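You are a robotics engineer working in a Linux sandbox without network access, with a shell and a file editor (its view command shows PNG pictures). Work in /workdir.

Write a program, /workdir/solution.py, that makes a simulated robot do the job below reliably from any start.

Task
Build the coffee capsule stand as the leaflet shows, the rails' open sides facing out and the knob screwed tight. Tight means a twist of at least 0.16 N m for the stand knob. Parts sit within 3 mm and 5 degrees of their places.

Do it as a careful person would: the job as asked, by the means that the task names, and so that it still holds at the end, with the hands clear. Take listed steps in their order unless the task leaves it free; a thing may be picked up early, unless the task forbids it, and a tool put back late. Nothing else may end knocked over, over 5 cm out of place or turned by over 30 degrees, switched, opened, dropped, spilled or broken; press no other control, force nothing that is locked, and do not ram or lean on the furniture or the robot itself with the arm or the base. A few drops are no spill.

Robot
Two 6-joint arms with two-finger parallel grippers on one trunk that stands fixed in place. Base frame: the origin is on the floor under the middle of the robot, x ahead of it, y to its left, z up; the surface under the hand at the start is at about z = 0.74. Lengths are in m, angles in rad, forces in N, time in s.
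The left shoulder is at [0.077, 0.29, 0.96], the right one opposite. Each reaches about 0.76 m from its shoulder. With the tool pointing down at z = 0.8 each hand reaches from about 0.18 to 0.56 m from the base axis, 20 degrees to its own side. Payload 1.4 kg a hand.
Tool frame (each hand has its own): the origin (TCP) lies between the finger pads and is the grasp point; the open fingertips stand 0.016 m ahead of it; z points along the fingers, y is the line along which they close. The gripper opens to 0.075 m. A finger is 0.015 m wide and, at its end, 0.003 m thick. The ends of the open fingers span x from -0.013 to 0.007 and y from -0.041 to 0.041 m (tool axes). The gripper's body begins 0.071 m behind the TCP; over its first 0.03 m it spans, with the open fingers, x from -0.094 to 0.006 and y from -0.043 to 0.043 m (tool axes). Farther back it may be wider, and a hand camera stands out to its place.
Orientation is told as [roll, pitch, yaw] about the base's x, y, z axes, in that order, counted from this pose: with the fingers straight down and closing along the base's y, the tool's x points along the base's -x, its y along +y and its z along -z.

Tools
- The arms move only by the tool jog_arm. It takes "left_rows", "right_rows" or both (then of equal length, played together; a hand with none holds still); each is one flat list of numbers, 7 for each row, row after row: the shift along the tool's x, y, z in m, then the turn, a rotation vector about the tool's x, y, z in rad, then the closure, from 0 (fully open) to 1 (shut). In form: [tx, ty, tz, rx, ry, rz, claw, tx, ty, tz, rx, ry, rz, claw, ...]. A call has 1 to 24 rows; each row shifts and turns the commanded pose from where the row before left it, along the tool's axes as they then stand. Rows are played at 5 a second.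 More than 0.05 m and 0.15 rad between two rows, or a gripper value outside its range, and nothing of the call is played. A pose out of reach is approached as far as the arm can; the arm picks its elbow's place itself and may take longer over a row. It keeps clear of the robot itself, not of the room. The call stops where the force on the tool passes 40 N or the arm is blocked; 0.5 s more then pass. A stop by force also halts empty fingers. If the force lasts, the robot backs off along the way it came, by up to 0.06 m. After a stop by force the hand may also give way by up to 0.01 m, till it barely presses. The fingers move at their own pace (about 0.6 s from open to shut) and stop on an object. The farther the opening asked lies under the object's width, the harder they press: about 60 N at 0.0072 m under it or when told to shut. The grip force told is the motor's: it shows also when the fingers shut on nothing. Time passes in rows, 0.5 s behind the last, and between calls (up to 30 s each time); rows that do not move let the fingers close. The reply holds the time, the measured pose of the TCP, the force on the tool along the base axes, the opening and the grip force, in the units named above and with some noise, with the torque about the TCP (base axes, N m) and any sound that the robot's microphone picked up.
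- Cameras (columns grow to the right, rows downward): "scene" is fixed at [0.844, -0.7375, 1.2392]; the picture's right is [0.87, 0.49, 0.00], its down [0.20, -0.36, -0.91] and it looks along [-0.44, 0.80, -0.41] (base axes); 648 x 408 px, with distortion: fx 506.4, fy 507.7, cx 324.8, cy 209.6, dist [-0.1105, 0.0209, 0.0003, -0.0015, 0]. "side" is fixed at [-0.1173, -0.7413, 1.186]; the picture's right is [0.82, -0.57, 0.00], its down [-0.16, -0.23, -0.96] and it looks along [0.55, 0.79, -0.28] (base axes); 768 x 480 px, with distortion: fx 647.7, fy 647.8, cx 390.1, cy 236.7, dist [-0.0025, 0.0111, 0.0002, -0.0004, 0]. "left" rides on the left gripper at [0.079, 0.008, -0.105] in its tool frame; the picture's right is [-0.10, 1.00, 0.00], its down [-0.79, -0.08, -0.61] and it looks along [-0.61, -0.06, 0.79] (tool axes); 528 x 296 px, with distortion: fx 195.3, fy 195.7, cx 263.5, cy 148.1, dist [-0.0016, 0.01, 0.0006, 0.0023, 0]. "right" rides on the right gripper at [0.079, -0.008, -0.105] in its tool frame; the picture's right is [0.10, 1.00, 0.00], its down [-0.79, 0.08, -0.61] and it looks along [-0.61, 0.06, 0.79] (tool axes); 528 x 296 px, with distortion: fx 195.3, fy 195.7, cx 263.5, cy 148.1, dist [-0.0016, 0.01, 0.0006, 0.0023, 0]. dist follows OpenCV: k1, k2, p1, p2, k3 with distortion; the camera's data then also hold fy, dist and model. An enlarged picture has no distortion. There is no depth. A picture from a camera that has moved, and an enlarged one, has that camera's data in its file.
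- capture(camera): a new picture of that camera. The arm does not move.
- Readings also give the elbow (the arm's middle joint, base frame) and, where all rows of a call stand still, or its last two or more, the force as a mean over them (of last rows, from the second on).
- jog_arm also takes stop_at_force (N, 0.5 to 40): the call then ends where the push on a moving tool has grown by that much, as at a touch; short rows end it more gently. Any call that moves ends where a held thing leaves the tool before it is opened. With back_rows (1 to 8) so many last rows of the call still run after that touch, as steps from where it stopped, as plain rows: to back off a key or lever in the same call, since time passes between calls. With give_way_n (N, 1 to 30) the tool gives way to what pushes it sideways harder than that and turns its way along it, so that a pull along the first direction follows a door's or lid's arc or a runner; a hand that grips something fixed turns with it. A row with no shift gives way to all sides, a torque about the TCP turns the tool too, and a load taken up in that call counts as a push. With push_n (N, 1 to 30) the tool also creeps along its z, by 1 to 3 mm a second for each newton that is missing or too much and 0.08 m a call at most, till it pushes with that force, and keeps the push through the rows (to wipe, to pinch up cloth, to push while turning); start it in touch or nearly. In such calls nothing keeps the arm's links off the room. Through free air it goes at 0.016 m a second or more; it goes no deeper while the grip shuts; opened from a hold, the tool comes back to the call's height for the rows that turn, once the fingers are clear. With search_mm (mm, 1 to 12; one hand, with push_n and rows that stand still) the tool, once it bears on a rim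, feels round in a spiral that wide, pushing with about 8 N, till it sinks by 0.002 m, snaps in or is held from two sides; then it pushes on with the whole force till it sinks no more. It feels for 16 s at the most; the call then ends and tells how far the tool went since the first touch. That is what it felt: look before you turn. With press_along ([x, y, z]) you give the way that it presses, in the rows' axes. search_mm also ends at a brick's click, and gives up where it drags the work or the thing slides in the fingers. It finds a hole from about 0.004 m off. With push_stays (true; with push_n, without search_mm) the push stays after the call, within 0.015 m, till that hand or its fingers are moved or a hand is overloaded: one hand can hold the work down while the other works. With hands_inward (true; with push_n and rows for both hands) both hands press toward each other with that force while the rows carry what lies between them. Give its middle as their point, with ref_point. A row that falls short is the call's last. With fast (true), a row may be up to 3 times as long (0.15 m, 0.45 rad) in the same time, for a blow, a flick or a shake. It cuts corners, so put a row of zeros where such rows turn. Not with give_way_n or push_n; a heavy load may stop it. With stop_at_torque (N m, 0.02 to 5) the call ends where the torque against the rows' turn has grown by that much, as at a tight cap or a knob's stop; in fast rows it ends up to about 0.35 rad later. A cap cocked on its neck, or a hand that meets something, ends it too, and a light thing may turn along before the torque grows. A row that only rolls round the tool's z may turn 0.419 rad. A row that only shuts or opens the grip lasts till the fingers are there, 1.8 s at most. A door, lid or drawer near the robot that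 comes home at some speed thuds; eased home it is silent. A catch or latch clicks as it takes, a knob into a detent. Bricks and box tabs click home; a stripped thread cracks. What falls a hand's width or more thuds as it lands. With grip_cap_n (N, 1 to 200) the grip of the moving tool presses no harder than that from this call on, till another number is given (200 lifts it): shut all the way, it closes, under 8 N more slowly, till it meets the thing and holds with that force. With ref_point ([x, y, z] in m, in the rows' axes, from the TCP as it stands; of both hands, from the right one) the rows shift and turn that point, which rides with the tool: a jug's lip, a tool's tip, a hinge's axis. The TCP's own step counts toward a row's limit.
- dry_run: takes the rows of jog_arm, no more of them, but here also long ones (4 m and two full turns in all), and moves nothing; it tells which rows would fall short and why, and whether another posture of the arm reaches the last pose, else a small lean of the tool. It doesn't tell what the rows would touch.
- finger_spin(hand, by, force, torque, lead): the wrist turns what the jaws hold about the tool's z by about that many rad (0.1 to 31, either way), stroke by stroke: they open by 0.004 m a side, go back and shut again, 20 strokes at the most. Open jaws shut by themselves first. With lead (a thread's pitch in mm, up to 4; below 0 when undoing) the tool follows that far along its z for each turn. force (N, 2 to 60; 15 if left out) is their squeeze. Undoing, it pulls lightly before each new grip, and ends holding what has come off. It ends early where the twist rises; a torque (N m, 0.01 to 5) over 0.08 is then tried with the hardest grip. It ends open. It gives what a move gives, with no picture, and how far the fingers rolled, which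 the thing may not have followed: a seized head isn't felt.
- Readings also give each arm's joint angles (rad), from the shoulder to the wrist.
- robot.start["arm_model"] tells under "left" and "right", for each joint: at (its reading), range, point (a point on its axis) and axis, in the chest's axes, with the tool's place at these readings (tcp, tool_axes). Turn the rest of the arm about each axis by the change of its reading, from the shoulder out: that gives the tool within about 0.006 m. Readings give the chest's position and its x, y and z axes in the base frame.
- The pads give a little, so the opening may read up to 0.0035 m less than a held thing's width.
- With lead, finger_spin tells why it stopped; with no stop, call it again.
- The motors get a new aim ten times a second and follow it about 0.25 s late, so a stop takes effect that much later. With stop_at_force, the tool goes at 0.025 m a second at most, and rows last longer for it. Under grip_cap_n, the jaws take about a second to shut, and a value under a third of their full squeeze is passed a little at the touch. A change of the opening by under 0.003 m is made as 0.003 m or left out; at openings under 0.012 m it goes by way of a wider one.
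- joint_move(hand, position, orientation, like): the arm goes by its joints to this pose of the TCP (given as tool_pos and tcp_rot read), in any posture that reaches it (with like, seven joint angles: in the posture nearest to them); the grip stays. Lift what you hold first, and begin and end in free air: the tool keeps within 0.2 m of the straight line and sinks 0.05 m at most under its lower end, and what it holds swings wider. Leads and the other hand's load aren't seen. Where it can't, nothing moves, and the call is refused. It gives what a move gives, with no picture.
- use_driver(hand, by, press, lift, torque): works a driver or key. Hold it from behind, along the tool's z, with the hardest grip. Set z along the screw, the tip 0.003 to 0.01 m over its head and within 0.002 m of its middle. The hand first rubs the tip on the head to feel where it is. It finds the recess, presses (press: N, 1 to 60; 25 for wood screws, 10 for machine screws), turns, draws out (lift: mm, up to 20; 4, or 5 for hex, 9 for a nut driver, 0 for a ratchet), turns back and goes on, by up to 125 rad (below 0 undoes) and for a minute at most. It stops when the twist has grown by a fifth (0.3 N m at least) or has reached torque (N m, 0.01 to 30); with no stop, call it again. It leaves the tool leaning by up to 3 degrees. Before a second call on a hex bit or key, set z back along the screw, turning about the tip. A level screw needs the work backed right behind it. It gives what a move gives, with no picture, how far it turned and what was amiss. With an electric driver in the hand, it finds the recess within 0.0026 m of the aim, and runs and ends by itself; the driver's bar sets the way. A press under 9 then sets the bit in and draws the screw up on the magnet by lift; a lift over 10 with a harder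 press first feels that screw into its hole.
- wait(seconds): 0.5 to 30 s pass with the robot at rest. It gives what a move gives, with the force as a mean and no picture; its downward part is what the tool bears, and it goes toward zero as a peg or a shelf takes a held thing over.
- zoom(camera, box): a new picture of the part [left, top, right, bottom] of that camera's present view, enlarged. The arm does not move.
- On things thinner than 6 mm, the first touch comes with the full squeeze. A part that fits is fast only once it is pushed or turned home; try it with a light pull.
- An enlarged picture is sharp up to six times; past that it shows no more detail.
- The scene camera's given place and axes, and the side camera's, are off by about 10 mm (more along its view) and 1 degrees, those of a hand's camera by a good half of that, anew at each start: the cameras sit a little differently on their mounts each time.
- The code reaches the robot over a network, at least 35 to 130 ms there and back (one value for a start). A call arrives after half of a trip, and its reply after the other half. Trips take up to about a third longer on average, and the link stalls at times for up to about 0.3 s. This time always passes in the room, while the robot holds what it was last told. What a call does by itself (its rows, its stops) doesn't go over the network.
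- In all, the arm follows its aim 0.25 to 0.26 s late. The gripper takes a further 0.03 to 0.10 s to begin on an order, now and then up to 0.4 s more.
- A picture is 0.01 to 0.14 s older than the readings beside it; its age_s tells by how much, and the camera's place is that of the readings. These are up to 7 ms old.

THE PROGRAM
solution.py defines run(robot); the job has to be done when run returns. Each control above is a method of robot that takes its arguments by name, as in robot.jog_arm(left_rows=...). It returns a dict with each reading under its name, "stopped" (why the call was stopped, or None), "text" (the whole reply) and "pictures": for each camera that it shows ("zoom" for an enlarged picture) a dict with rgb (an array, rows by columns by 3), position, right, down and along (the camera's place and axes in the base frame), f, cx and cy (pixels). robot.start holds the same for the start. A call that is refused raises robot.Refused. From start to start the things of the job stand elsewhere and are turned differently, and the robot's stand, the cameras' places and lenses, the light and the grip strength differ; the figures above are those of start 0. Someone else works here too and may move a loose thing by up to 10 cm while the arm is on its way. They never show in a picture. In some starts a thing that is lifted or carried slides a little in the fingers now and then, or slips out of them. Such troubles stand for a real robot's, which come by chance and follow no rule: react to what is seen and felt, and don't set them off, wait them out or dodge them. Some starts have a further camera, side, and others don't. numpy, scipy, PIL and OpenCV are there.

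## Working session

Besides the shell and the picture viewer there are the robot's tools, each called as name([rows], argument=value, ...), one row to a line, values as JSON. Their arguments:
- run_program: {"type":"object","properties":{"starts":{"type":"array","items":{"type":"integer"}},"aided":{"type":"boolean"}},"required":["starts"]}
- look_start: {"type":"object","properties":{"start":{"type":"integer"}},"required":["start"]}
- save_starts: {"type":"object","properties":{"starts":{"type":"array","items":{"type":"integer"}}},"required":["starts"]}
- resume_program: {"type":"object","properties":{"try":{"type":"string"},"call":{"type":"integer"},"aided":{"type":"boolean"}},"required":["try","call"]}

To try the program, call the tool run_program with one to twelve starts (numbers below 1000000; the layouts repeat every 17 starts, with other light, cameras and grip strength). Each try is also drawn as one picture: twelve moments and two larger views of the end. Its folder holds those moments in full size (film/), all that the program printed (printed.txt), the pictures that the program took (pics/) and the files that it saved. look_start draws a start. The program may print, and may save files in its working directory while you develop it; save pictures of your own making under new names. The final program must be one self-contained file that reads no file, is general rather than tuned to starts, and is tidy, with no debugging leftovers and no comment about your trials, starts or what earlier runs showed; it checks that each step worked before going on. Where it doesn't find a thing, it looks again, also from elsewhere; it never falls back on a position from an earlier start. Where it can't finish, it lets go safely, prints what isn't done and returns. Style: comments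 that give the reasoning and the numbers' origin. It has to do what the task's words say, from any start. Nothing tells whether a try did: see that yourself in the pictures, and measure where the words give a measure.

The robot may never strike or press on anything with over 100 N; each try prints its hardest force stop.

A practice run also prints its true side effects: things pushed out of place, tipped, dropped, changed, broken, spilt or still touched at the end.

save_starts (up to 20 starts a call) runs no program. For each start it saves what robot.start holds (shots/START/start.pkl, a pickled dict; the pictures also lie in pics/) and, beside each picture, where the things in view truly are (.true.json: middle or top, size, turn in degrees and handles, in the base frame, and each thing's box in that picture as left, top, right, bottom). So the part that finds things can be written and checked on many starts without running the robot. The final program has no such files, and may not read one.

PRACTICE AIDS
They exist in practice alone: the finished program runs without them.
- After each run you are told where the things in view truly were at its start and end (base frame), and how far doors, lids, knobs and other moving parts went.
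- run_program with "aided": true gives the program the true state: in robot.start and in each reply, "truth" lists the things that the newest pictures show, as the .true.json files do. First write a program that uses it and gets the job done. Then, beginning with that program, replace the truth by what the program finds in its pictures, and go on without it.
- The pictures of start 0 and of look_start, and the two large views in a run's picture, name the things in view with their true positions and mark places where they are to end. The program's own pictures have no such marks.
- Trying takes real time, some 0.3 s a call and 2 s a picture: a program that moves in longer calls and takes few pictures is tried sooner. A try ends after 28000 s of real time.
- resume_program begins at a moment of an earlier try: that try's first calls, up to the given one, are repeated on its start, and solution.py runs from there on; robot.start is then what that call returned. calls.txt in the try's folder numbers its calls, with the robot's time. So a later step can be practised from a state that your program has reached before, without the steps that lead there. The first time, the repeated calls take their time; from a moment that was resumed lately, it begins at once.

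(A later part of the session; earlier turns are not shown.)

```bash
cd /workdir && cat dev/g_hands.py
```

```text
# ---------------------------------------------------------------------------
# Taking parts, carrying them and putting them down
# ---------------------------------------------------------------------------

FIRM_GRIP, RAIL_GRIP = 45, 30       # N; the rails' walls are thin
SWIVEL_GRIP = 8                     # N; lets a rail pivot between the pads, but not slide
TAKE_GAP, LEAVE_GAP = 16, 8         # mm by which the open jaws are wider than the part
SHOVE_GAP = 4                       # mm
BEST_LEAN = 35 * DEG                # gives reach, and lets the rod pass far between the fingers
WORKING_LEANS = np.array([10, 20, 25, 30, 35, 40, 45, 50]) * DEG    # the camera sees the part's foot
GROUND_LEANS = np.array([-30, -20, 0, 20, 35, 44]) * DEG    # neither gripper nor camera meets the mat
END_FOR_END = frame(R=np.diag([1.0, -1.0, -1.0]))           # leaves a rail as it is
HANDY = np.array([-0.11, 0, 0])     # on the board: in front of the stand, where both arms reach well
# Between flat pads a part can slide along them, and pivot about the line of the jaws.
IN_HAND = np.array([2.5 * MM, 0.7 * MM, 2.5 * MM, 1.5 * DEG, 6 * DEG, 1.5 * DEG])


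def hold_on(part, heading, lean):
    """The tool's pose in the part's frame."""
    R = attitude(heading, lean)
    return frame(part.grip - R @ PAD, R)


def top_end_held(in_hand):
    """A rail's pose in the hand, with the end that is nearer to the pads counted as its top."""
    return in_hand @ END_FOR_END if apply(inv(in_hand), PAD)[2] < 0 else in_hand


def firmly_held(rail):
    """The pads are wholly on its sides, or it would pivot at a touch; and its tab is in view."""
    x, _, z = apply(inv(rail.local), PAD) / MM
    return -7 < x < 4 and z < 51 and 0 < lean_of(inv(rail.local)) < 58 * DEG


def flattened(rail, pose):
    """Where a rail comes to lie that is let go at pose, one end on the board."""
    x = np.sign(pose[2, 0]) * UP
    z = unit(np.cross(x, pose[:3, 1]))
    return rail.resting(np.r_[pose[:2, 3], BOARD_Z], np.c_[x, np.cross(z, x), z])


def swung(T, angle):
    """T leaning farther by angle, about the line through the pads."""
    return T @ frame(PAD, rot([0, -angle, 0])) @ frame(-PAD)


class Hands(Finder):
    # -- planning --

    def strain(self, arm, T):
        """How awkward a pose is: near the end of reach, or with the wrist turned or bent far."""
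        slack = arm.slack(T)
        if slack < 0.012:
            return np.inf
        return (0.01 / slack + wrap(heading_of(T) - arm.toward(T[:3, 3])) ** 2 / 4
                + (lean_of(T) - BEST_LEAN) ** 2 + 4 * T[2, 1] ** 2)

    def room_at(self, arm, part, T, gap, ignore=()):
        """The hand's clearance at T from all but the part and the other arm, which will make way."""
        return self.clearance(arm, T, [part, self.room[0], self.other(arm).hand, self.other(arm).wrist, *ignore], gap)

    def over_ground(self, arm, T, gap):
        room = self.room[0]
        cloud = np.vstack([hand_shape(gap).cloud, arm.wrist.shape.cloud])
        return room.shape.distance(apply(inv(room.pose) @ T, cloud)).min()

    def picks(self, part, holds, arms=None, pose=None):
        """(cost, arm, hold) for those of the (cost, hold) that can be had, the cheapest first."""
        picks, gap, pose = [], part.width + TAKE_GAP, part.pose if pose is None else pose
        leeway = (5 if part in self.rails else 3) * MM
        for arm, (cost, hold) in itertools.product(arms or self.arms, holds):
            T = pose @ hold
            cost += self.strain(arm, raised(T, 0.04)) if T[2, 2] < -0.5 else np.inf
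            if cost < np.inf:
                # The grip may go a little higher, to keep twice the arm's jitter off the board.
                lack = max(0, 2 * MM - self.over_ground(arm, T, gap))
                T = raised(T, lack)
                room = self.room_at(arm, part, T, gap) if lack < leeway and arm.slack(T) > 0.008 else 0
                if room > 2 * MM:
                    picks.append((cost + 3 * MM / room, arm, inv(pose) @ T))
        return sorted(picks, key=lambda pick: pick[0])

    def working_holds(self, part):
        """(cost, hold). A rail is better held deep, so that it may slide a little."""
        if part in self.rails:
            return [(cost, raised(hold_on(part, heading, lean), -deeper))
                    for heading in (0, np.pi) for lean in WORKING_LEANS for cost, deeper in ((0.6, 0), (0, 14 * MM))]
        return [(0, hold_on(part, heading, lean)) for heading in np.arange(0, 360, 15) * DEG for lean in WORKING_LEANS]

    def plan(self, part, goals, rise, onward=lambda goal: []):
        """(arm, hold, goal) to take the part to rise over one of the goals, or None.

        onward gives the further poses of the part that the same hold has to reach from a goal.
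        """
        best, least, gap = None, np.inf, part.width + LEAVE_GAP
        for cost, arm, hold in self.picks(part, self.working_holds(part)):
            for goal in goals if cost < least else ():
                end, later = raised(goal.pose @ hold, 4 * MM), [T @ hold for T in onward(goal)]
                total = cost + sum(self.strain(arm, T) for T in [raised(goal.pose, rise) @ hold, *later[-1:]])
                room = min(self.room_at(arm, part, end, gap), self.over_ground(arm, end, gap)) if total < least else 0
                if room > 3 * MM and total + 3 * MM / room < least:
                    turning = [p for p in self.parts if p.rides_on(self.foot)]
                    if all(self.room_at(arm, part, T, gap, turning) > 6 * MM for T in later):
                        best, least = (arm, hold, goal), total + 3 * MM / room
        return best

    def rail_holds(self, rail, headings, leans):
        """(cost, hold) at several places along the rail: the nearer to an end, the cheaper."""
        return [(-slide / 50, end @ raised(hold_on(rail, heading * DEG, lean * DEG), slide * MM))
                for end, slide, heading, lean in itertools.product((frame(), END_FOR_END), (12, 0, -14, -28),
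                                                                   headings, leans)]

    def swivel_picks(self, rail, pose=None):
        """Picks after which the rail can be stood on its tab, the camera clearing the mat.

        The right arm alone reaches the holders.
        """
        holds = [(cost + 3 * abs(lean_of(inv(top_end_held(inv(hold)))) - BEST_LEAN), hold)
                 for cost, hold in self.rail_holds(rail, [0], range(-55, 90, 10)) if self.can_swivel(inv(hold))]
        return self.picks(rail, holds, [self.right], pose)

    def can_swivel(self, in_hand):
        hold = inv(top_end_held(in_hand))
        lowest = apply(hold, self.right.wrist.shape.cloud)[:, 2].min() + RAIL_HALF + TAB
        return hold[1, 1] > 0 and -65 * DEG < lean_of(hold) < 92 * DEG and lowest > 8 * MM

    def makeshift_picks(self, part):
        """Picks from all sides: the cheaper, the nearer to upright the part can be set down."""
        leans = np.arange(-175, 180, 10)
        if part in self.rails:
            return self.swivel_picks(part) or self.picks(part, self.rail_holds(part, [0, 180], leans))
        return self.picks(part, [(3 * np.min(wrap(lean - GROUND_LEANS) ** 2), hold_on(part, heading, lean))
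                                 for heading in np.arange(0, 360, 15) * DEG for lean in leans * DEG])

    def elbow_room(self, part, places):
        """How far, seen from above, each of the places is from all other things."""
        obstacles = np.vstack([apply(b.pose, b.shape.cloud) for b in self.things() if b is not part])
        return KDTree(obstacles[:, :2]).query(places[..., :2])[0]

    def landing(self, arm, leans, swings=(0,), suits=lambda pose: True):
        """A pose at which the load rests on a free patch of the mat, near the front if possible.

        The hand has the first of the leans that serves, and room to swing by each of swings.
        """
        part, spots = arm.load, grid(np.arange(-0.15, 0.07, 0.03), np.arange(-0.27, 0.28, 0.03))
        room = self.elbow_room(part, self.board.place + spots)
        costs = 2 * norm(spots - HANDY) + 0.08 / (room + 0.001)
        for lean in leans:
            options = []
            for k, turn in itertools.product(np.flatnonzero(room > 0.035), np.arange(-105, 106, 15) * DEG):
                place = self.board.place + spots[k]
                pose = part.resting(place, attitude(arm.toward(place) + turn, lean) @ part.local[:3, :3])
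                options.append((costs[k] + self.strain(arm, pose @ inv(part.local)), pose))
            for cost, pose in sorted(options, key=lambda option: option[0]):
                hands = [swung(pose @ inv(part.local), swing) for swing in swings]
                if (cost < np.inf and (self.ground(apply(pose, 1.2 * part.shape.cloud)) == BOARD_Z).all()
                        and all(min(arm.slack(T), arm.slack(raised(T, 0.03))) > 0.012 for T in hands)
                        and self.room_at(arm, None, pose @ inv(part.local), None) > 0.012
                        and all(self.room_at(arm, part, T, part.width + LEAVE_GAP) > 0.012 for T in hands)
                        and suits(pose)):
                    return pose
        raise Trouble(f"there is no room to put the {part.name} down")

    # -- doing --

    def sight(self, arm, part, doubt=IN_HAND, closer=None, others=None, least=0.65):
        """Measures the part anew; other parts ({part: spread}) may have shifted as well.

        The enlarged picture shows the part, or else the points given as closer. At least
        that share of its edges has to be met. A poor fit is taken as the start of a new one,
        since it may have brought other edges into view.
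        """
        parts = {**(others or {}), part: doubt}
        bodies = [arm.hand, *parts]
        views = [arm.picture(), arm.picture(part.outline if closer is None else closer)]
        best, traces = [b.local for b in bodies], None
        for _ in range(3):
            tried = self.measure(arm, views, parts)
            if share_met(tried, part) > least:
                best, traces, least = [b.local for b in bodies], tried, share_met(tried, part) + 0.05
            if least > 0.9:
                break
        for body, local in zip(bodies, best):
            body.local = local
        if traces is None:
            raise Trouble(f"the {part.name} is not where it should be")
        self.learn(arm, traces)
        return traces

    def close_on(self, arm, part, force):
        arm.grip(0, force)
        part.put(part.pose, arm.hand)
        part.seat, arm.load = None, part
        self.check_grip(arm)

    def check_grip(self, arm):
        if not arm.holding:
            raise Trouble(f"the {arm.load.name} is not in the fingers")

    def approach(self, arm, part, T):
        """Between tall neighbours the hand goes down in stages, and finds its bearings at each."""
        stages = [T]
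        while self.room_at(arm, part, stages[0], None) < 0.012 and arm.slack(raised(stages[0], 0.04)) > 0.012:
            stages.insert(0, raised(stages[0], 0.04))
        self.travel(arm, stages[0])
        for here, there in itertools.pairwise(stages):
            self.look(arm)
            arm.settle(here, across=2 * MM, height=5 * MM)
            arm.shift(offset(here, there), rest=1)

    def grasp(self, arm, part, hold):
        """The part is looked at twice on the way in, as someone may have moved it meanwhile."""
        arm.grip(part.width + TAKE_GAP)
        self.approach(arm, part, raised(part.pose @ hold, 0.04))
        tilt = 0.7 if tilt_of(part.pose) < 3 * DEG else 5
        self.sight(arm, part, spread(3, 1, tilt, 4))
        arm.move(raised(part.pose @ hold, 0.02), raised(part.pose @ hold, 7 * MM), speed=0.06)
        self.sight(arm, part, spread(2, 1, tilt, 2))
        arm.settle(part.pose @ hold, across=1 * MM, height=0.8 * MM)
        self.close_on(arm, part, RAIL_GRIP if part in self.rails else FIRM_GRIP)

    def on_rod(self, part):
        """This near the axis and under the rod's top, a part can only have the rod in its hole."""
        x, y, z = part.place - self.foot.place
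        return part not in self.rails and np.hypot(x, y) < 0.012 and z < ROD_TOP

    def lift(self, arm):
        """Straight up, out of a holder or a slot, or off the rod."""
        over_rod = BOARD_Z + ROD_TOP + 0.015 - arm.load.place[2]
        self.rise(arm, over_rod if self.on_rod(arm.load) else min(0.025, over_rod))
        self.check_grip(arm)
        if self.on_rod(arm.load):
            raise Trouble(f"the {arm.load.name} does not come off the rod")

    def carry(self, arm, goal):
        self.lift(arm)
        self.sight(arm, arm.load)
        self.travel(arm, goal @ inv(arm.load.local))
        self.check_grip(arm)

    def lower(self, arm, goal, sag, stride=5 * MM):
        """Takes the load down to goal, or till it bears with about 3 N. Returns the height left.

        sag is the aim's lead in free air. The trim against friction is bounded, or it would
        wind up against the rod and drag the foot.
        """
        trim, bound = np.zeros(6), spread(2, 0, 0.5, 0.5)
        for _ in range(40):
            miss = offset(arm.pose, goal @ inv(arm.load.local))
            if miss[2] > -1 * MM or arm.lead[2] < sag[2] - 11 * MM:
                break
            step = miss + sag + trim - arm.lead
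            step[2] = -np.clip(-miss[2], 3 * MM, stride)
            trim = np.clip(trim + 0.4 * miss, -bound, bound)
            arm.shift(step)
            self.check_grip(arm)
        return arm.load.place[2] - goal[2, 3]

    def looseness(self):
        """How the stand may have shifted: the foot can slide, the discs can turn and rock."""
        discs = {disc: spread(0.1, 0.1, 0.7, 3) for disc in (self.black, self.cream) if disc.seat}
        return {self.foot: spread(0.7, 0.01, 0.01, 0.01)} | discs

    def sight_over(self, arm):
        """Measures the load together with the stand below it."""
        outline = arm.load.outline
        traces = self.sight(arm, arm.load, closer=np.vstack([outline, outline - 0.03 * UP]), others=self.looseness())
        stand = [t for t in traces if t.body.rides_on(self.foot)]
        if sum(len(t.points) for t in stand) > 60 and share_met(stand) < 0.4:
            raise Trouble("the stand is not where it was")

    def line_up(self, arm, goal, depth):
        """Brings the load to 3 mm over the first touch. If it has shifted in the fingers it may be
        touching already, so it is lifted clear and looked at afresh.
        """
        part, steady = arm.load, 0
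        for _ in range(6):
            before = apply(part.local, part.bottom)
            self.sight_over(arm)
            bottom = apply(part.local, part.bottom)
            if goal.parent is self.black and not firmly_held(part):
                raise Trouble("the rail has slid too far in the fingers")
            if norm(bottom - before) > 4 * MM:
                steady = 0
                self.rise(arm, goal.place[2] + depth + 0.012 - part.place[2])
                arm.move(raised(goal.pose, depth + 0.012) @ inv(part.local), speed=0.05)
            else:
                steady += 1
                arm.settle(raised(goal.pose, depth + 6 * MM / steady) @ inv(part.local), bottom)
                if steady == 2:
                    return
        raise Trouble(f"the {part.name} keeps shifting in the fingers")

    def insert(self, arm, goal, depth):
        """Lines the load up over goal, which lies depth under the first touch, and lowers it in.

        Returns the sag, as lower takes it.
        """
        part = arm.load
        for _ in range(3):
            self.line_up(arm, goal, depth)
            sag = arm.lead
            # The fits leave 0.4 to 0.5 mm, less than the arm's jitter: a part that stands on
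            # an edge is stirred under a light push till it drops in.
            for radius in (4.5 * MM, 6 * MM, None):
                if self.lower(arm, raised(goal.pose, -4 * MM), sag) < 5.5 * MM:
                    # The hand would get as far down if the load gave way in the fingers.
                    self.sight_over(arm)
                    miss = apply(part.pose, part.bottom) - apply(goal.pose, part.bottom)
                    if max(norm(miss[:2]), miss[2]) < 4 * MM:
                        return sag
                    break
                if radius:
                    touch = raised(goal.pose, part.place[2] - goal.place[2]) @ inv(part.local)
                    arm.wriggle(nudged(arm.reading_for(touch), sag), radius)
            self.rise(arm, goal.place[2] + depth + 0.015 - part.place[2])
        raise Trouble(f"the {part.name} does not go in")

    def let_go(self, arm, gap=LEAVE_GAP):
        part = arm.load
        arm.relax()
        part.put(part.pose)
        arm.load = None
        arm.grip(part.width + gap)

    def rise(self, arm, height=0.04):
        """Back up the way that the hand came down, as far as the arm allows."""
        ways = [T for T in steps(arm.pose, raised(arm.pose, height), 0.005, 1) if arm.slack(T) > 0.003]
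        if ways and height > 0:
            arm.move(ways[-1], speed=0.05)

    def swivel(self, arm):
        """Gives a rail that was picked up lying the usual hold.

        Its tab is pressed on the mat, which keeps it upright while the hand swings round it.
        """
        rail = arm.load
        lean = lean_of(inv(rail.local))
        stand = self.landing(arm, [lean], np.linspace(0, BEST_LEAN - lean, 5))
        self.travel(arm, raised(stand, 0.02) @ inv(rail.local))
        for _ in range(8):
            self.sight(arm, rail, 1.5 * IN_HAND)
            swing = np.clip(BEST_LEAN - lean_of(inv(rail.local)), -30 * DEG, 30 * DEG)
            if abs(swing) < 6 * DEG:
                return
            arm.settle(raised(stand, 6 * MM) @ inv(rail.local), across=3 * MM, height=2 * MM)
            self.lower(arm, raised(stand, -0.012), arm.lead)
            pose, T = rail.pose, arm.pose
            arm.grip(0, SWIVEL_GRIP)
            arm.move(*[arm.linkage.pressing(swung(T, angle), 4.5) for angle in np.linspace(0, swing, 8)], rest=2)
            rail.put(pose, arm.hand)
            arm.grip(0, RAIL_GRIP)
            arm.move(raised(arm.pose, 0.012))
        raise Trouble("the rail does not pivot in the fingers")

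    def into_holder(self, arm):
        rail = arm.load
        others = [p for p in self.parts if p.known and p is not rail]
        slots = [Body("slot", None, frame((12 * MM + RAIL_HALF) * UP), holder) for holder in self.holders
                 if all(norm((p.outline - holder.place)[:, :2]).min() > 0.035 for p in others)]
        for slot in sorted(slots, key=lambda s: self.strain(arm, s.pose @ inv(rail.local))):
            T = slot.pose @ inv(rail.local)
            if (min(arm.slack(T), arm.slack(raised(T, 0.03))) > 0.01
                    and self.room_at(arm, rail, T, rail.width + TAKE_GAP) > 4 * MM):
                self.travel(arm, raised(T, 0.03))
                return self.insert(arm, slot, TAB)
        raise Trouble("no free holder can be reached")

    def lay_down(self, arm):
        """As nearly upright as the hold allows; a rail flat, and so that it can be swivelled next."""
        part = arm.load
        lean, suits = lean_of(inv(part.local)), lambda pose: True
        if part in self.rails:
            lean, suits = wrap(lean - np.pi / 2, np.pi), lambda pose: self.swivel_picks(part, flattened(part, pose))
        leans = sorted([np.clip(lean, *GROUND_LEANS[[0, -1]]), *GROUND_LEANS], key=lambda x: abs(wrap(x - lean)))
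        rest = self.landing(arm, leans, suits=suits)
        self.travel(arm, raised(rest, 0.025) @ inv(part.local))
        self.look(arm)
        self.lower(arm, raised(rest, -2 * MM), arm.lead)

    def put_aside(self, arm):
        """Leaves the load where it is easy to take again: a rail in a holder, if it can be."""
        part = arm.load
        self.lift(arm)
        with contextlib.suppress(Trouble):
            self.sight(arm, part)
        if part in self.rails and arm is self.right and self.can_swivel(part.local):
            part.local = top_end_held(part.local)
            if not 15 * DEG < lean_of(inv(part.local)) < 50 * DEG:
                self.swivel(arm)
            self.into_holder(arm)
        else:
            self.lay_down(arm)
        self.let_go(arm)
        self.rise(arm)

    def shoves(self, part):
        """(cost, arm, from, to) for the nearly shut fingers to push the part 5 cm toward free room."""
        outline = part.outline
        middle, here = outline.mean(0), self.elbow_room(part, outline)
        for angle in np.arange(0, 360, 20) * DEG:
            way = level(angle)
            there = self.elbow_room(part, outline + np.array([0.02, 0.05])[:, None, None] * way)
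            crowding = np.exp(-there / 0.01).mean() - np.exp(-here / 0.01).mean()
            cost = 10 * crowding + 30 * norm(middle + 0.05 * way - self.board.place - HANDY)
            if part in self.rails:
                cost -= 5 * abs(way @ part.pose[:3, 0])     # on its narrow side, it is pushed over
            for arm, turn, lean in itertools.product(self.arms, np.arange(-90, 91, 45) * DEG, GROUND_LEANS[2:]):
                R = attitude(arm.toward(middle) + turn, lean)
                T = frame(middle - R @ PAD, R)
                T = raised(T, max(0, 3 * MM - self.over_ground(arm, T, SHOVE_GAP)))
                behind = (frame(-back * way) @ T for back in np.arange(0.015, 0.1, 0.005))
                start = next((T for T in behind if self.room_at(arm, None, T, SHOVE_GAP) > 5 * MM), None)
                if start is not None:
                    poses = [frame(ahead * way) @ start for ahead in np.linspace(0, 0.056, 5)]
                    strain = self.strain(arm, raised(start, 0.03)) + self.strain(arm, poses[-1])
                    if strain < np.inf and all(self.room_at(arm, part, T, SHOVE_GAP) > 2 * MM for T in poses):
                        yield cost + 0.3 * strain, arm, poses

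    def shove(self, part):
        """For a part that no hold fits: it is wedged in, on its narrow side, or turned awkwardly."""
        _, arm, poses = min(self.shoves(part), key=lambda shove: shove[0], default=(0, None, None))
        if arm is None:
            raise Trouble(f"the {part.name} can't be taken where it lies")
        arm.grip(SHOVE_GAP)
        self.approach(arm, part, raised(poses[0], 0.03))
        self.sight(arm, part, spread(3, 1, 5, 4))
        for T in poses:
            arm.shift(offset(arm.pose, T))
            arm.shift(offset(arm.pose, T)[2] * UP)
        arm.relax()
        self.rise(arm)
        part.lose()
```

```bash
cd /workdir && cat dev/a_geom.py dev/b_shapes.py
```

```text
import contextlib
import functools
import heapq
import itertools

import cv2
import numpy as np
from numpy.linalg import inv
from scipy.optimize import least_squares
from scipy.spatial import ConvexHull, KDTree
from scipy.spatial.transform import Rotation

MM = 0.001
DEG = np.pi / 180
UP = np.array([0.0, 0.0, 1.0])


# ---------------------------------------------------------------------------
# Rigid motions
# ---------------------------------------------------------------------------

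def rot(vector):
    return cv2.Rodrigues(np.asarray(vector, float))[0]


def rotvec(R):
    return Rotation.from_matrix(R).as_rotvec()


def frame(place=(0, 0, 0), R=np.eye(3)):
    T = np.eye(4)
    T[:3, :3], T[:3, 3] = R, place
    return T


def upright(place, yaw=0.0):
    return frame(place, rot([0, 0, yaw]))


def apply(T, points):
    return np.asarray(points, float) @ T[:3, :3].T + T[:3, 3]


def nudged(T, step):
    """T shifted by step[:3] and turned about its own origin by step[3:], in outer axes."""
    return frame(T[:3, 3] + step[:3], rot(step[3:]) @ T[:3, :3])


def offset(A, B):
    """The step that nudges A to B."""
    return np.r_[B[:3, 3] - A[:3, 3], rotvec(B[:3, :3] @ A[:3, :3].T)]


def raised(T, height):
    return frame(height * UP) @ T


def norm(v):
    return np.linalg.norm(v, axis=-1)


def unit(v):
    return v / np.maximum(norm(v), 1e-12)[..., None]


def wrap(angle, period=2 * np.pi):
    return (angle + period / 2) % period - period / 2


def bearing_of(v):
    return np.arctan2(v[1], v[0])


def level(angle):
    return np.array([np.cos(angle), np.sin(angle), 0.0])


def tilt_of(T):
    return np.arccos(np.clip(T[2, 2], -1, 1))


# ---------------------------------------------------------------------------
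# Shapes: what the parts look like, in mm, measured in enlarged pictures
# ---------------------------------------------------------------------------

class Shape:
    """Edges that show in a picture, and convex solids that hide what is behind them."""

    def __init__(self, spacing=0.7, channels=(1, 1, 1)):
        self.spacing, self.channels = spacing * MM, np.array(channels, np.float32)
        self.points, self.tangents = np.zeros((0, 3)), np.zeros((0, 3))
        self.labels = np.zeros(0, int)
        self.barrels, self.crests, self.solids = [], [], []

    def _edge(self, points, tangents):
        self.labels = np.r_[self.labels, np.full(len(points), self.labels.max(initial=-1) + 1)]
        self.points = np.vstack([self.points, points])
        self.tangents = np.vstack([self.tangents, np.broadcast_to(tangents, points.shape)])

    def line(self, *corners):
        for a, b in itertools.pairwise(np.array(corners, float) * MM):
            n = max(2, int(norm(b - a) / self.spacing))
            self._edge(a + np.outer((np.arange(n) + 1) / (n + 1), b - a), unit(b - a))

    def loop(self, outline, z):
        self.line(*[(x, y, z) for x, y in [*outline, outline[0]]])

    def circle(self, radius, z):
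        a = np.linspace(0, 2 * np.pi, int(2 * np.pi * radius * MM / self.spacing), endpoint=False)
        self._edge(np.c_[radius * np.cos(a), radius * np.sin(a), z + 0 * a] * MM,
                   np.c_[-np.sin(a), np.cos(a), 0 * a])

    def barrel(self, radius, z0, z1):
        """A round flank: its outline depends on where it is seen from."""
        self.barrels.append((radius * MM, np.arange((z0 + 0.5) * MM, z1 * MM, self.spacing)))

    def crest(self, radius, z):
        """A blunt rim: only its far side shows, against the background, and not from above."""
        self.crests.append((radius * MM, z * MM))

    def solid(self, corners):
        corners = np.array(corners, float) * MM
        planes = np.unique(ConvexHull(corners).equations.round(7), axis=0)
        self.solids.append((planes, corners))

    def block(self, outline, z0, z1):
        self.solid([(x, y, z) for x, y in outline for z in (z0, z1)])

    def prism(self, outline, z0, z1):
        self.block(outline, z0, z1)
        self.loop(outline, z0)
        self.loop(outline, z1)
        for x, y in outline:
            self.line((x, y, z0), (x, y, z1))

    def edges_from(self, eye):
        points, tangents, labels = [self.points], [self.tangents], [self.labels]
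        for (radius, z), side in itertools.product(self.barrels, (-1, 1)):
            if norm(eye[:2]) > 1.2 * radius:
                a = bearing_of(eye) + side * np.arccos(radius / norm(eye[:2]))
                points.append(radius * level(a) + np.outer(z, UP))
                tangents.append(np.tile(UP, (len(z), 1)))
                labels.append(np.full(len(z), 500 + len(labels)))
        for radius, z in self.crests if abs(eye[2]) < 1.2 * norm(eye[:2]) else ():
            a = bearing_of(-eye) + np.arange(-1, 1, self.spacing / radius)
            points.append(np.c_[radius * np.cos(a), radius * np.sin(a), z + 0 * a])
            tangents.append(np.c_[-np.sin(a), np.cos(a), 0 * a])
            labels.append(np.full(len(a), 500 + len(labels)))
        return np.vstack(points), np.vstack(tangents), np.concatenate(labels)

    def hides(self, eye, points, skin):
        """Which sight lines pass through a solid that is grown by skin."""
        hidden = np.zeros(len(points), bool)
        rays = points - eye
        aims = unit(rays)
        for planes, corners in self.solids:
            middle = corners.mean(0)
            near = norm(np.cross(aims, middle - eye)) < norm(corners - middle).max() + abs(skin)
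            near &= ~hidden
            if near.any():
                height = planes[:, :3] @ eye + planes[:, 3] - skin
                rate = rays[near] @ planes[:, :3].T + 1e-13
                t = -height / rate
                enters = np.where(rate < 0, t, 0).max(1)
                leaves = np.where(rate > 0, t, 1).min(1)
                hidden[near] = np.maximum(enters, 0) < np.minimum(leaves, 1)
        return hidden

    def distance(self, points):
        """A lower bound of the distance to the solids; below 0 inside."""
        return np.min([(points @ p[:, :3].T + p[:, 3]).max(-1) for p, _ in self.solids], axis=0)

    def cloud(self):
        """Points about 9 mm apart all over the solids, so that the 10 mm rod can't slip through."""
        cloud = []
        for _, corners in self.solids:
            for a, b, c in corners[ConvexHull(corners).simplices]:
                n = int(norm(np.array([a - b, b - c, c - a])).max() / 0.007) + 1
                i, j = np.tril_indices(n + 1)
                cloud.append(a + np.outer((i - j) / n, b - a) + np.outer(j / n, c - a))
        cloud = np.vstack([corners for _, corners in self.solids] + cloud)
        return cloud[np.unique((cloud / 0.009).round(), axis=0, return_index=True)[1]]

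    def radius(self):
        return max(norm(corners).max() for _, corners in self.solids)


def oblong(x0, x1, y0, y1):
    return [(x0, y0), (x1, y0), (x1, y1), (x0, y1)]


def polygon(radius, sides=20):
    a = (np.arange(sides) + 0.5) * 2 * np.pi / sides
    return list(zip(radius * np.cos(a), radius * np.sin(a)))


MAT = (-186, 126, -346, 346)        # the green mat's edges, from the rod


def mat_shape():
    # In red alone the wooden rim looks like the table, so that one sharp edge is left.
    s = Shape(2, channels=(1.7, 0, 0))
    s.loop(oblong(*MAT), 0)
    return s


def foot_shape():
    s = Shape()
    for radius, z in ((60, 2), (60, 12), (5, 16), (5, 176.2), (2, 186.3)):
        s.circle(radius, z)
    s.barrel(5, 16, 176)
    s.block(polygon(60, 32), 0, 12)
    s.block(polygon(5, 12), 12, 176.2)
    s.block(polygon(3, 8), 176, 185.3)
    return s


def holder_shape():
    s = Shape(1)
    s.prism(oblong(-13.9, 13.9, -29.9, 29.9), 0, 11.8)
    return s


def rail_shape():
    """Origin: midway between the tabs. The open side faces -x."""
    s = Shape()
    half = 57.5
    section = [(3.9, 25.9), (-7.4, 25.9), (-7.4, 19.6), (-4.5, 19.6), (-4.5, 23), (0, 23)]
    section += [(x, -y) for x, y in reversed(section)]
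    wide, narrow = oblong(-4, 4, -14, 14), oblong(-2.25, 2.25, -12.25, 12.25)
    s.block(oblong(0, 3.9, -25.9, 25.9), -half, half)
    for side in (-1, 1):
        s.block(oblong(-7.4, 3.9, 19.6 * side, 25.9 * side), -half, half)
        for x, y in section[:3]:
            s.line((x, y * side, -half), (x, y * side, half))
        s.loop(section, half * side)
        s.prism(wide, half * side, 64.6 * side)
        s.loop(narrow, 67.6 * side)
        s.solid([(*c, 64.6 * side) for c in wide] + [(*c, 67.6 * side) for c in narrow])
    return s


def disc_shape():
    """Origin: the middle of the underside. The slots lie across +-x and +-y."""
    s = Shape()
    s.prism(polygon(62 / np.cos(np.pi / 8), 8), 0, 10.8)
    for k in range(4):
        turn = rot([0, 0, k * np.pi / 2])[:2, :2]
        s.loop([turn @ c for c in oblong(35.5, 44.5, -14.5, 14.5)], 10.8)
    for radius, z in ((15, 10.8), (15, 24.9), (5.4, 24.9)):
        s.circle(radius, z)
    s.barrel(15, 10.8, 24.9)
    s.block(polygon(15), 10, 24.9)
    return s


def ring_shape():
    s = Shape(0.4)
    for radius, z in ((16, 0), (16, 3.1), (16, 5.9), (16, 9), (5.4, 9)):
        s.circle(radius, z)
    s.block(polygon(16), 0, 9)
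    return s


def knob_shape():
    s = Shape(0.4)
    s.circle(14, 0)
    s.circle(14, 17.9)
    s.barrel(14.2, 0, 17.9)
    s.crest(9, 21.95)
    s.solid([(*c, z) for r, z in ((14, 0), (14, 17.9), (9, 21.95)) for c in polygon(r)])
    return s


@functools.cache
def hand_shape(opening):
    """In the tool's frame. The outline of the fingers serves to find the camera's mount."""
    s = Shape(0.5)
    for side in (-1, 1):
        def at(x, thickness, z):
            return x, side * (opening / 2 + thickness), z
        s.line(at(6.5, 2.55, 15), at(6.5, 7.45, -11.8), at(6.5, 15, -30))
        s.line(at(-6.85, 0.1, 15), at(-22.8, 0.3, -4), at(-39.6, 1.6, -24))
        s.line(at(5.5, 0.1, 16), at(-5, 0.1, 16))
        s.line(at(6, 0.2, 15.8), at(6, 1.7, 15.8))
        sections = [(-6, 2.4, 16), (-30, 7.5, -12), (-70, 26, -50), (-94, 28, -58)]
        for pair in itertools.pairwise(sections):
            s.solid([at(x, t, z) for back, thickness, z in pair for x in (back, 6.5) for t in (0, thickness)])
    s.block(oblong(-95, 7, -opening / 2 - 30, opening / 2 + 30), -71, -52)
    s.block(oblong(-95, 7, -45, 45), -102, -57)
    return s


def wrist_shape():
    """In the tool's frame: the wrist, the camera's bar and the camera."""
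    s = Shape()
    s.block([(x - 44, y) for x, y in polygon(34, 8)], -200, -100)
    s.block(oblong(-125, -60, -32, 32), -200, -135)
    s.block(oblong(-20, 85, -12, 12), -128, -110)
    s.block(oblong(70, 108, -23, 23), -135, -96)
    return s
```

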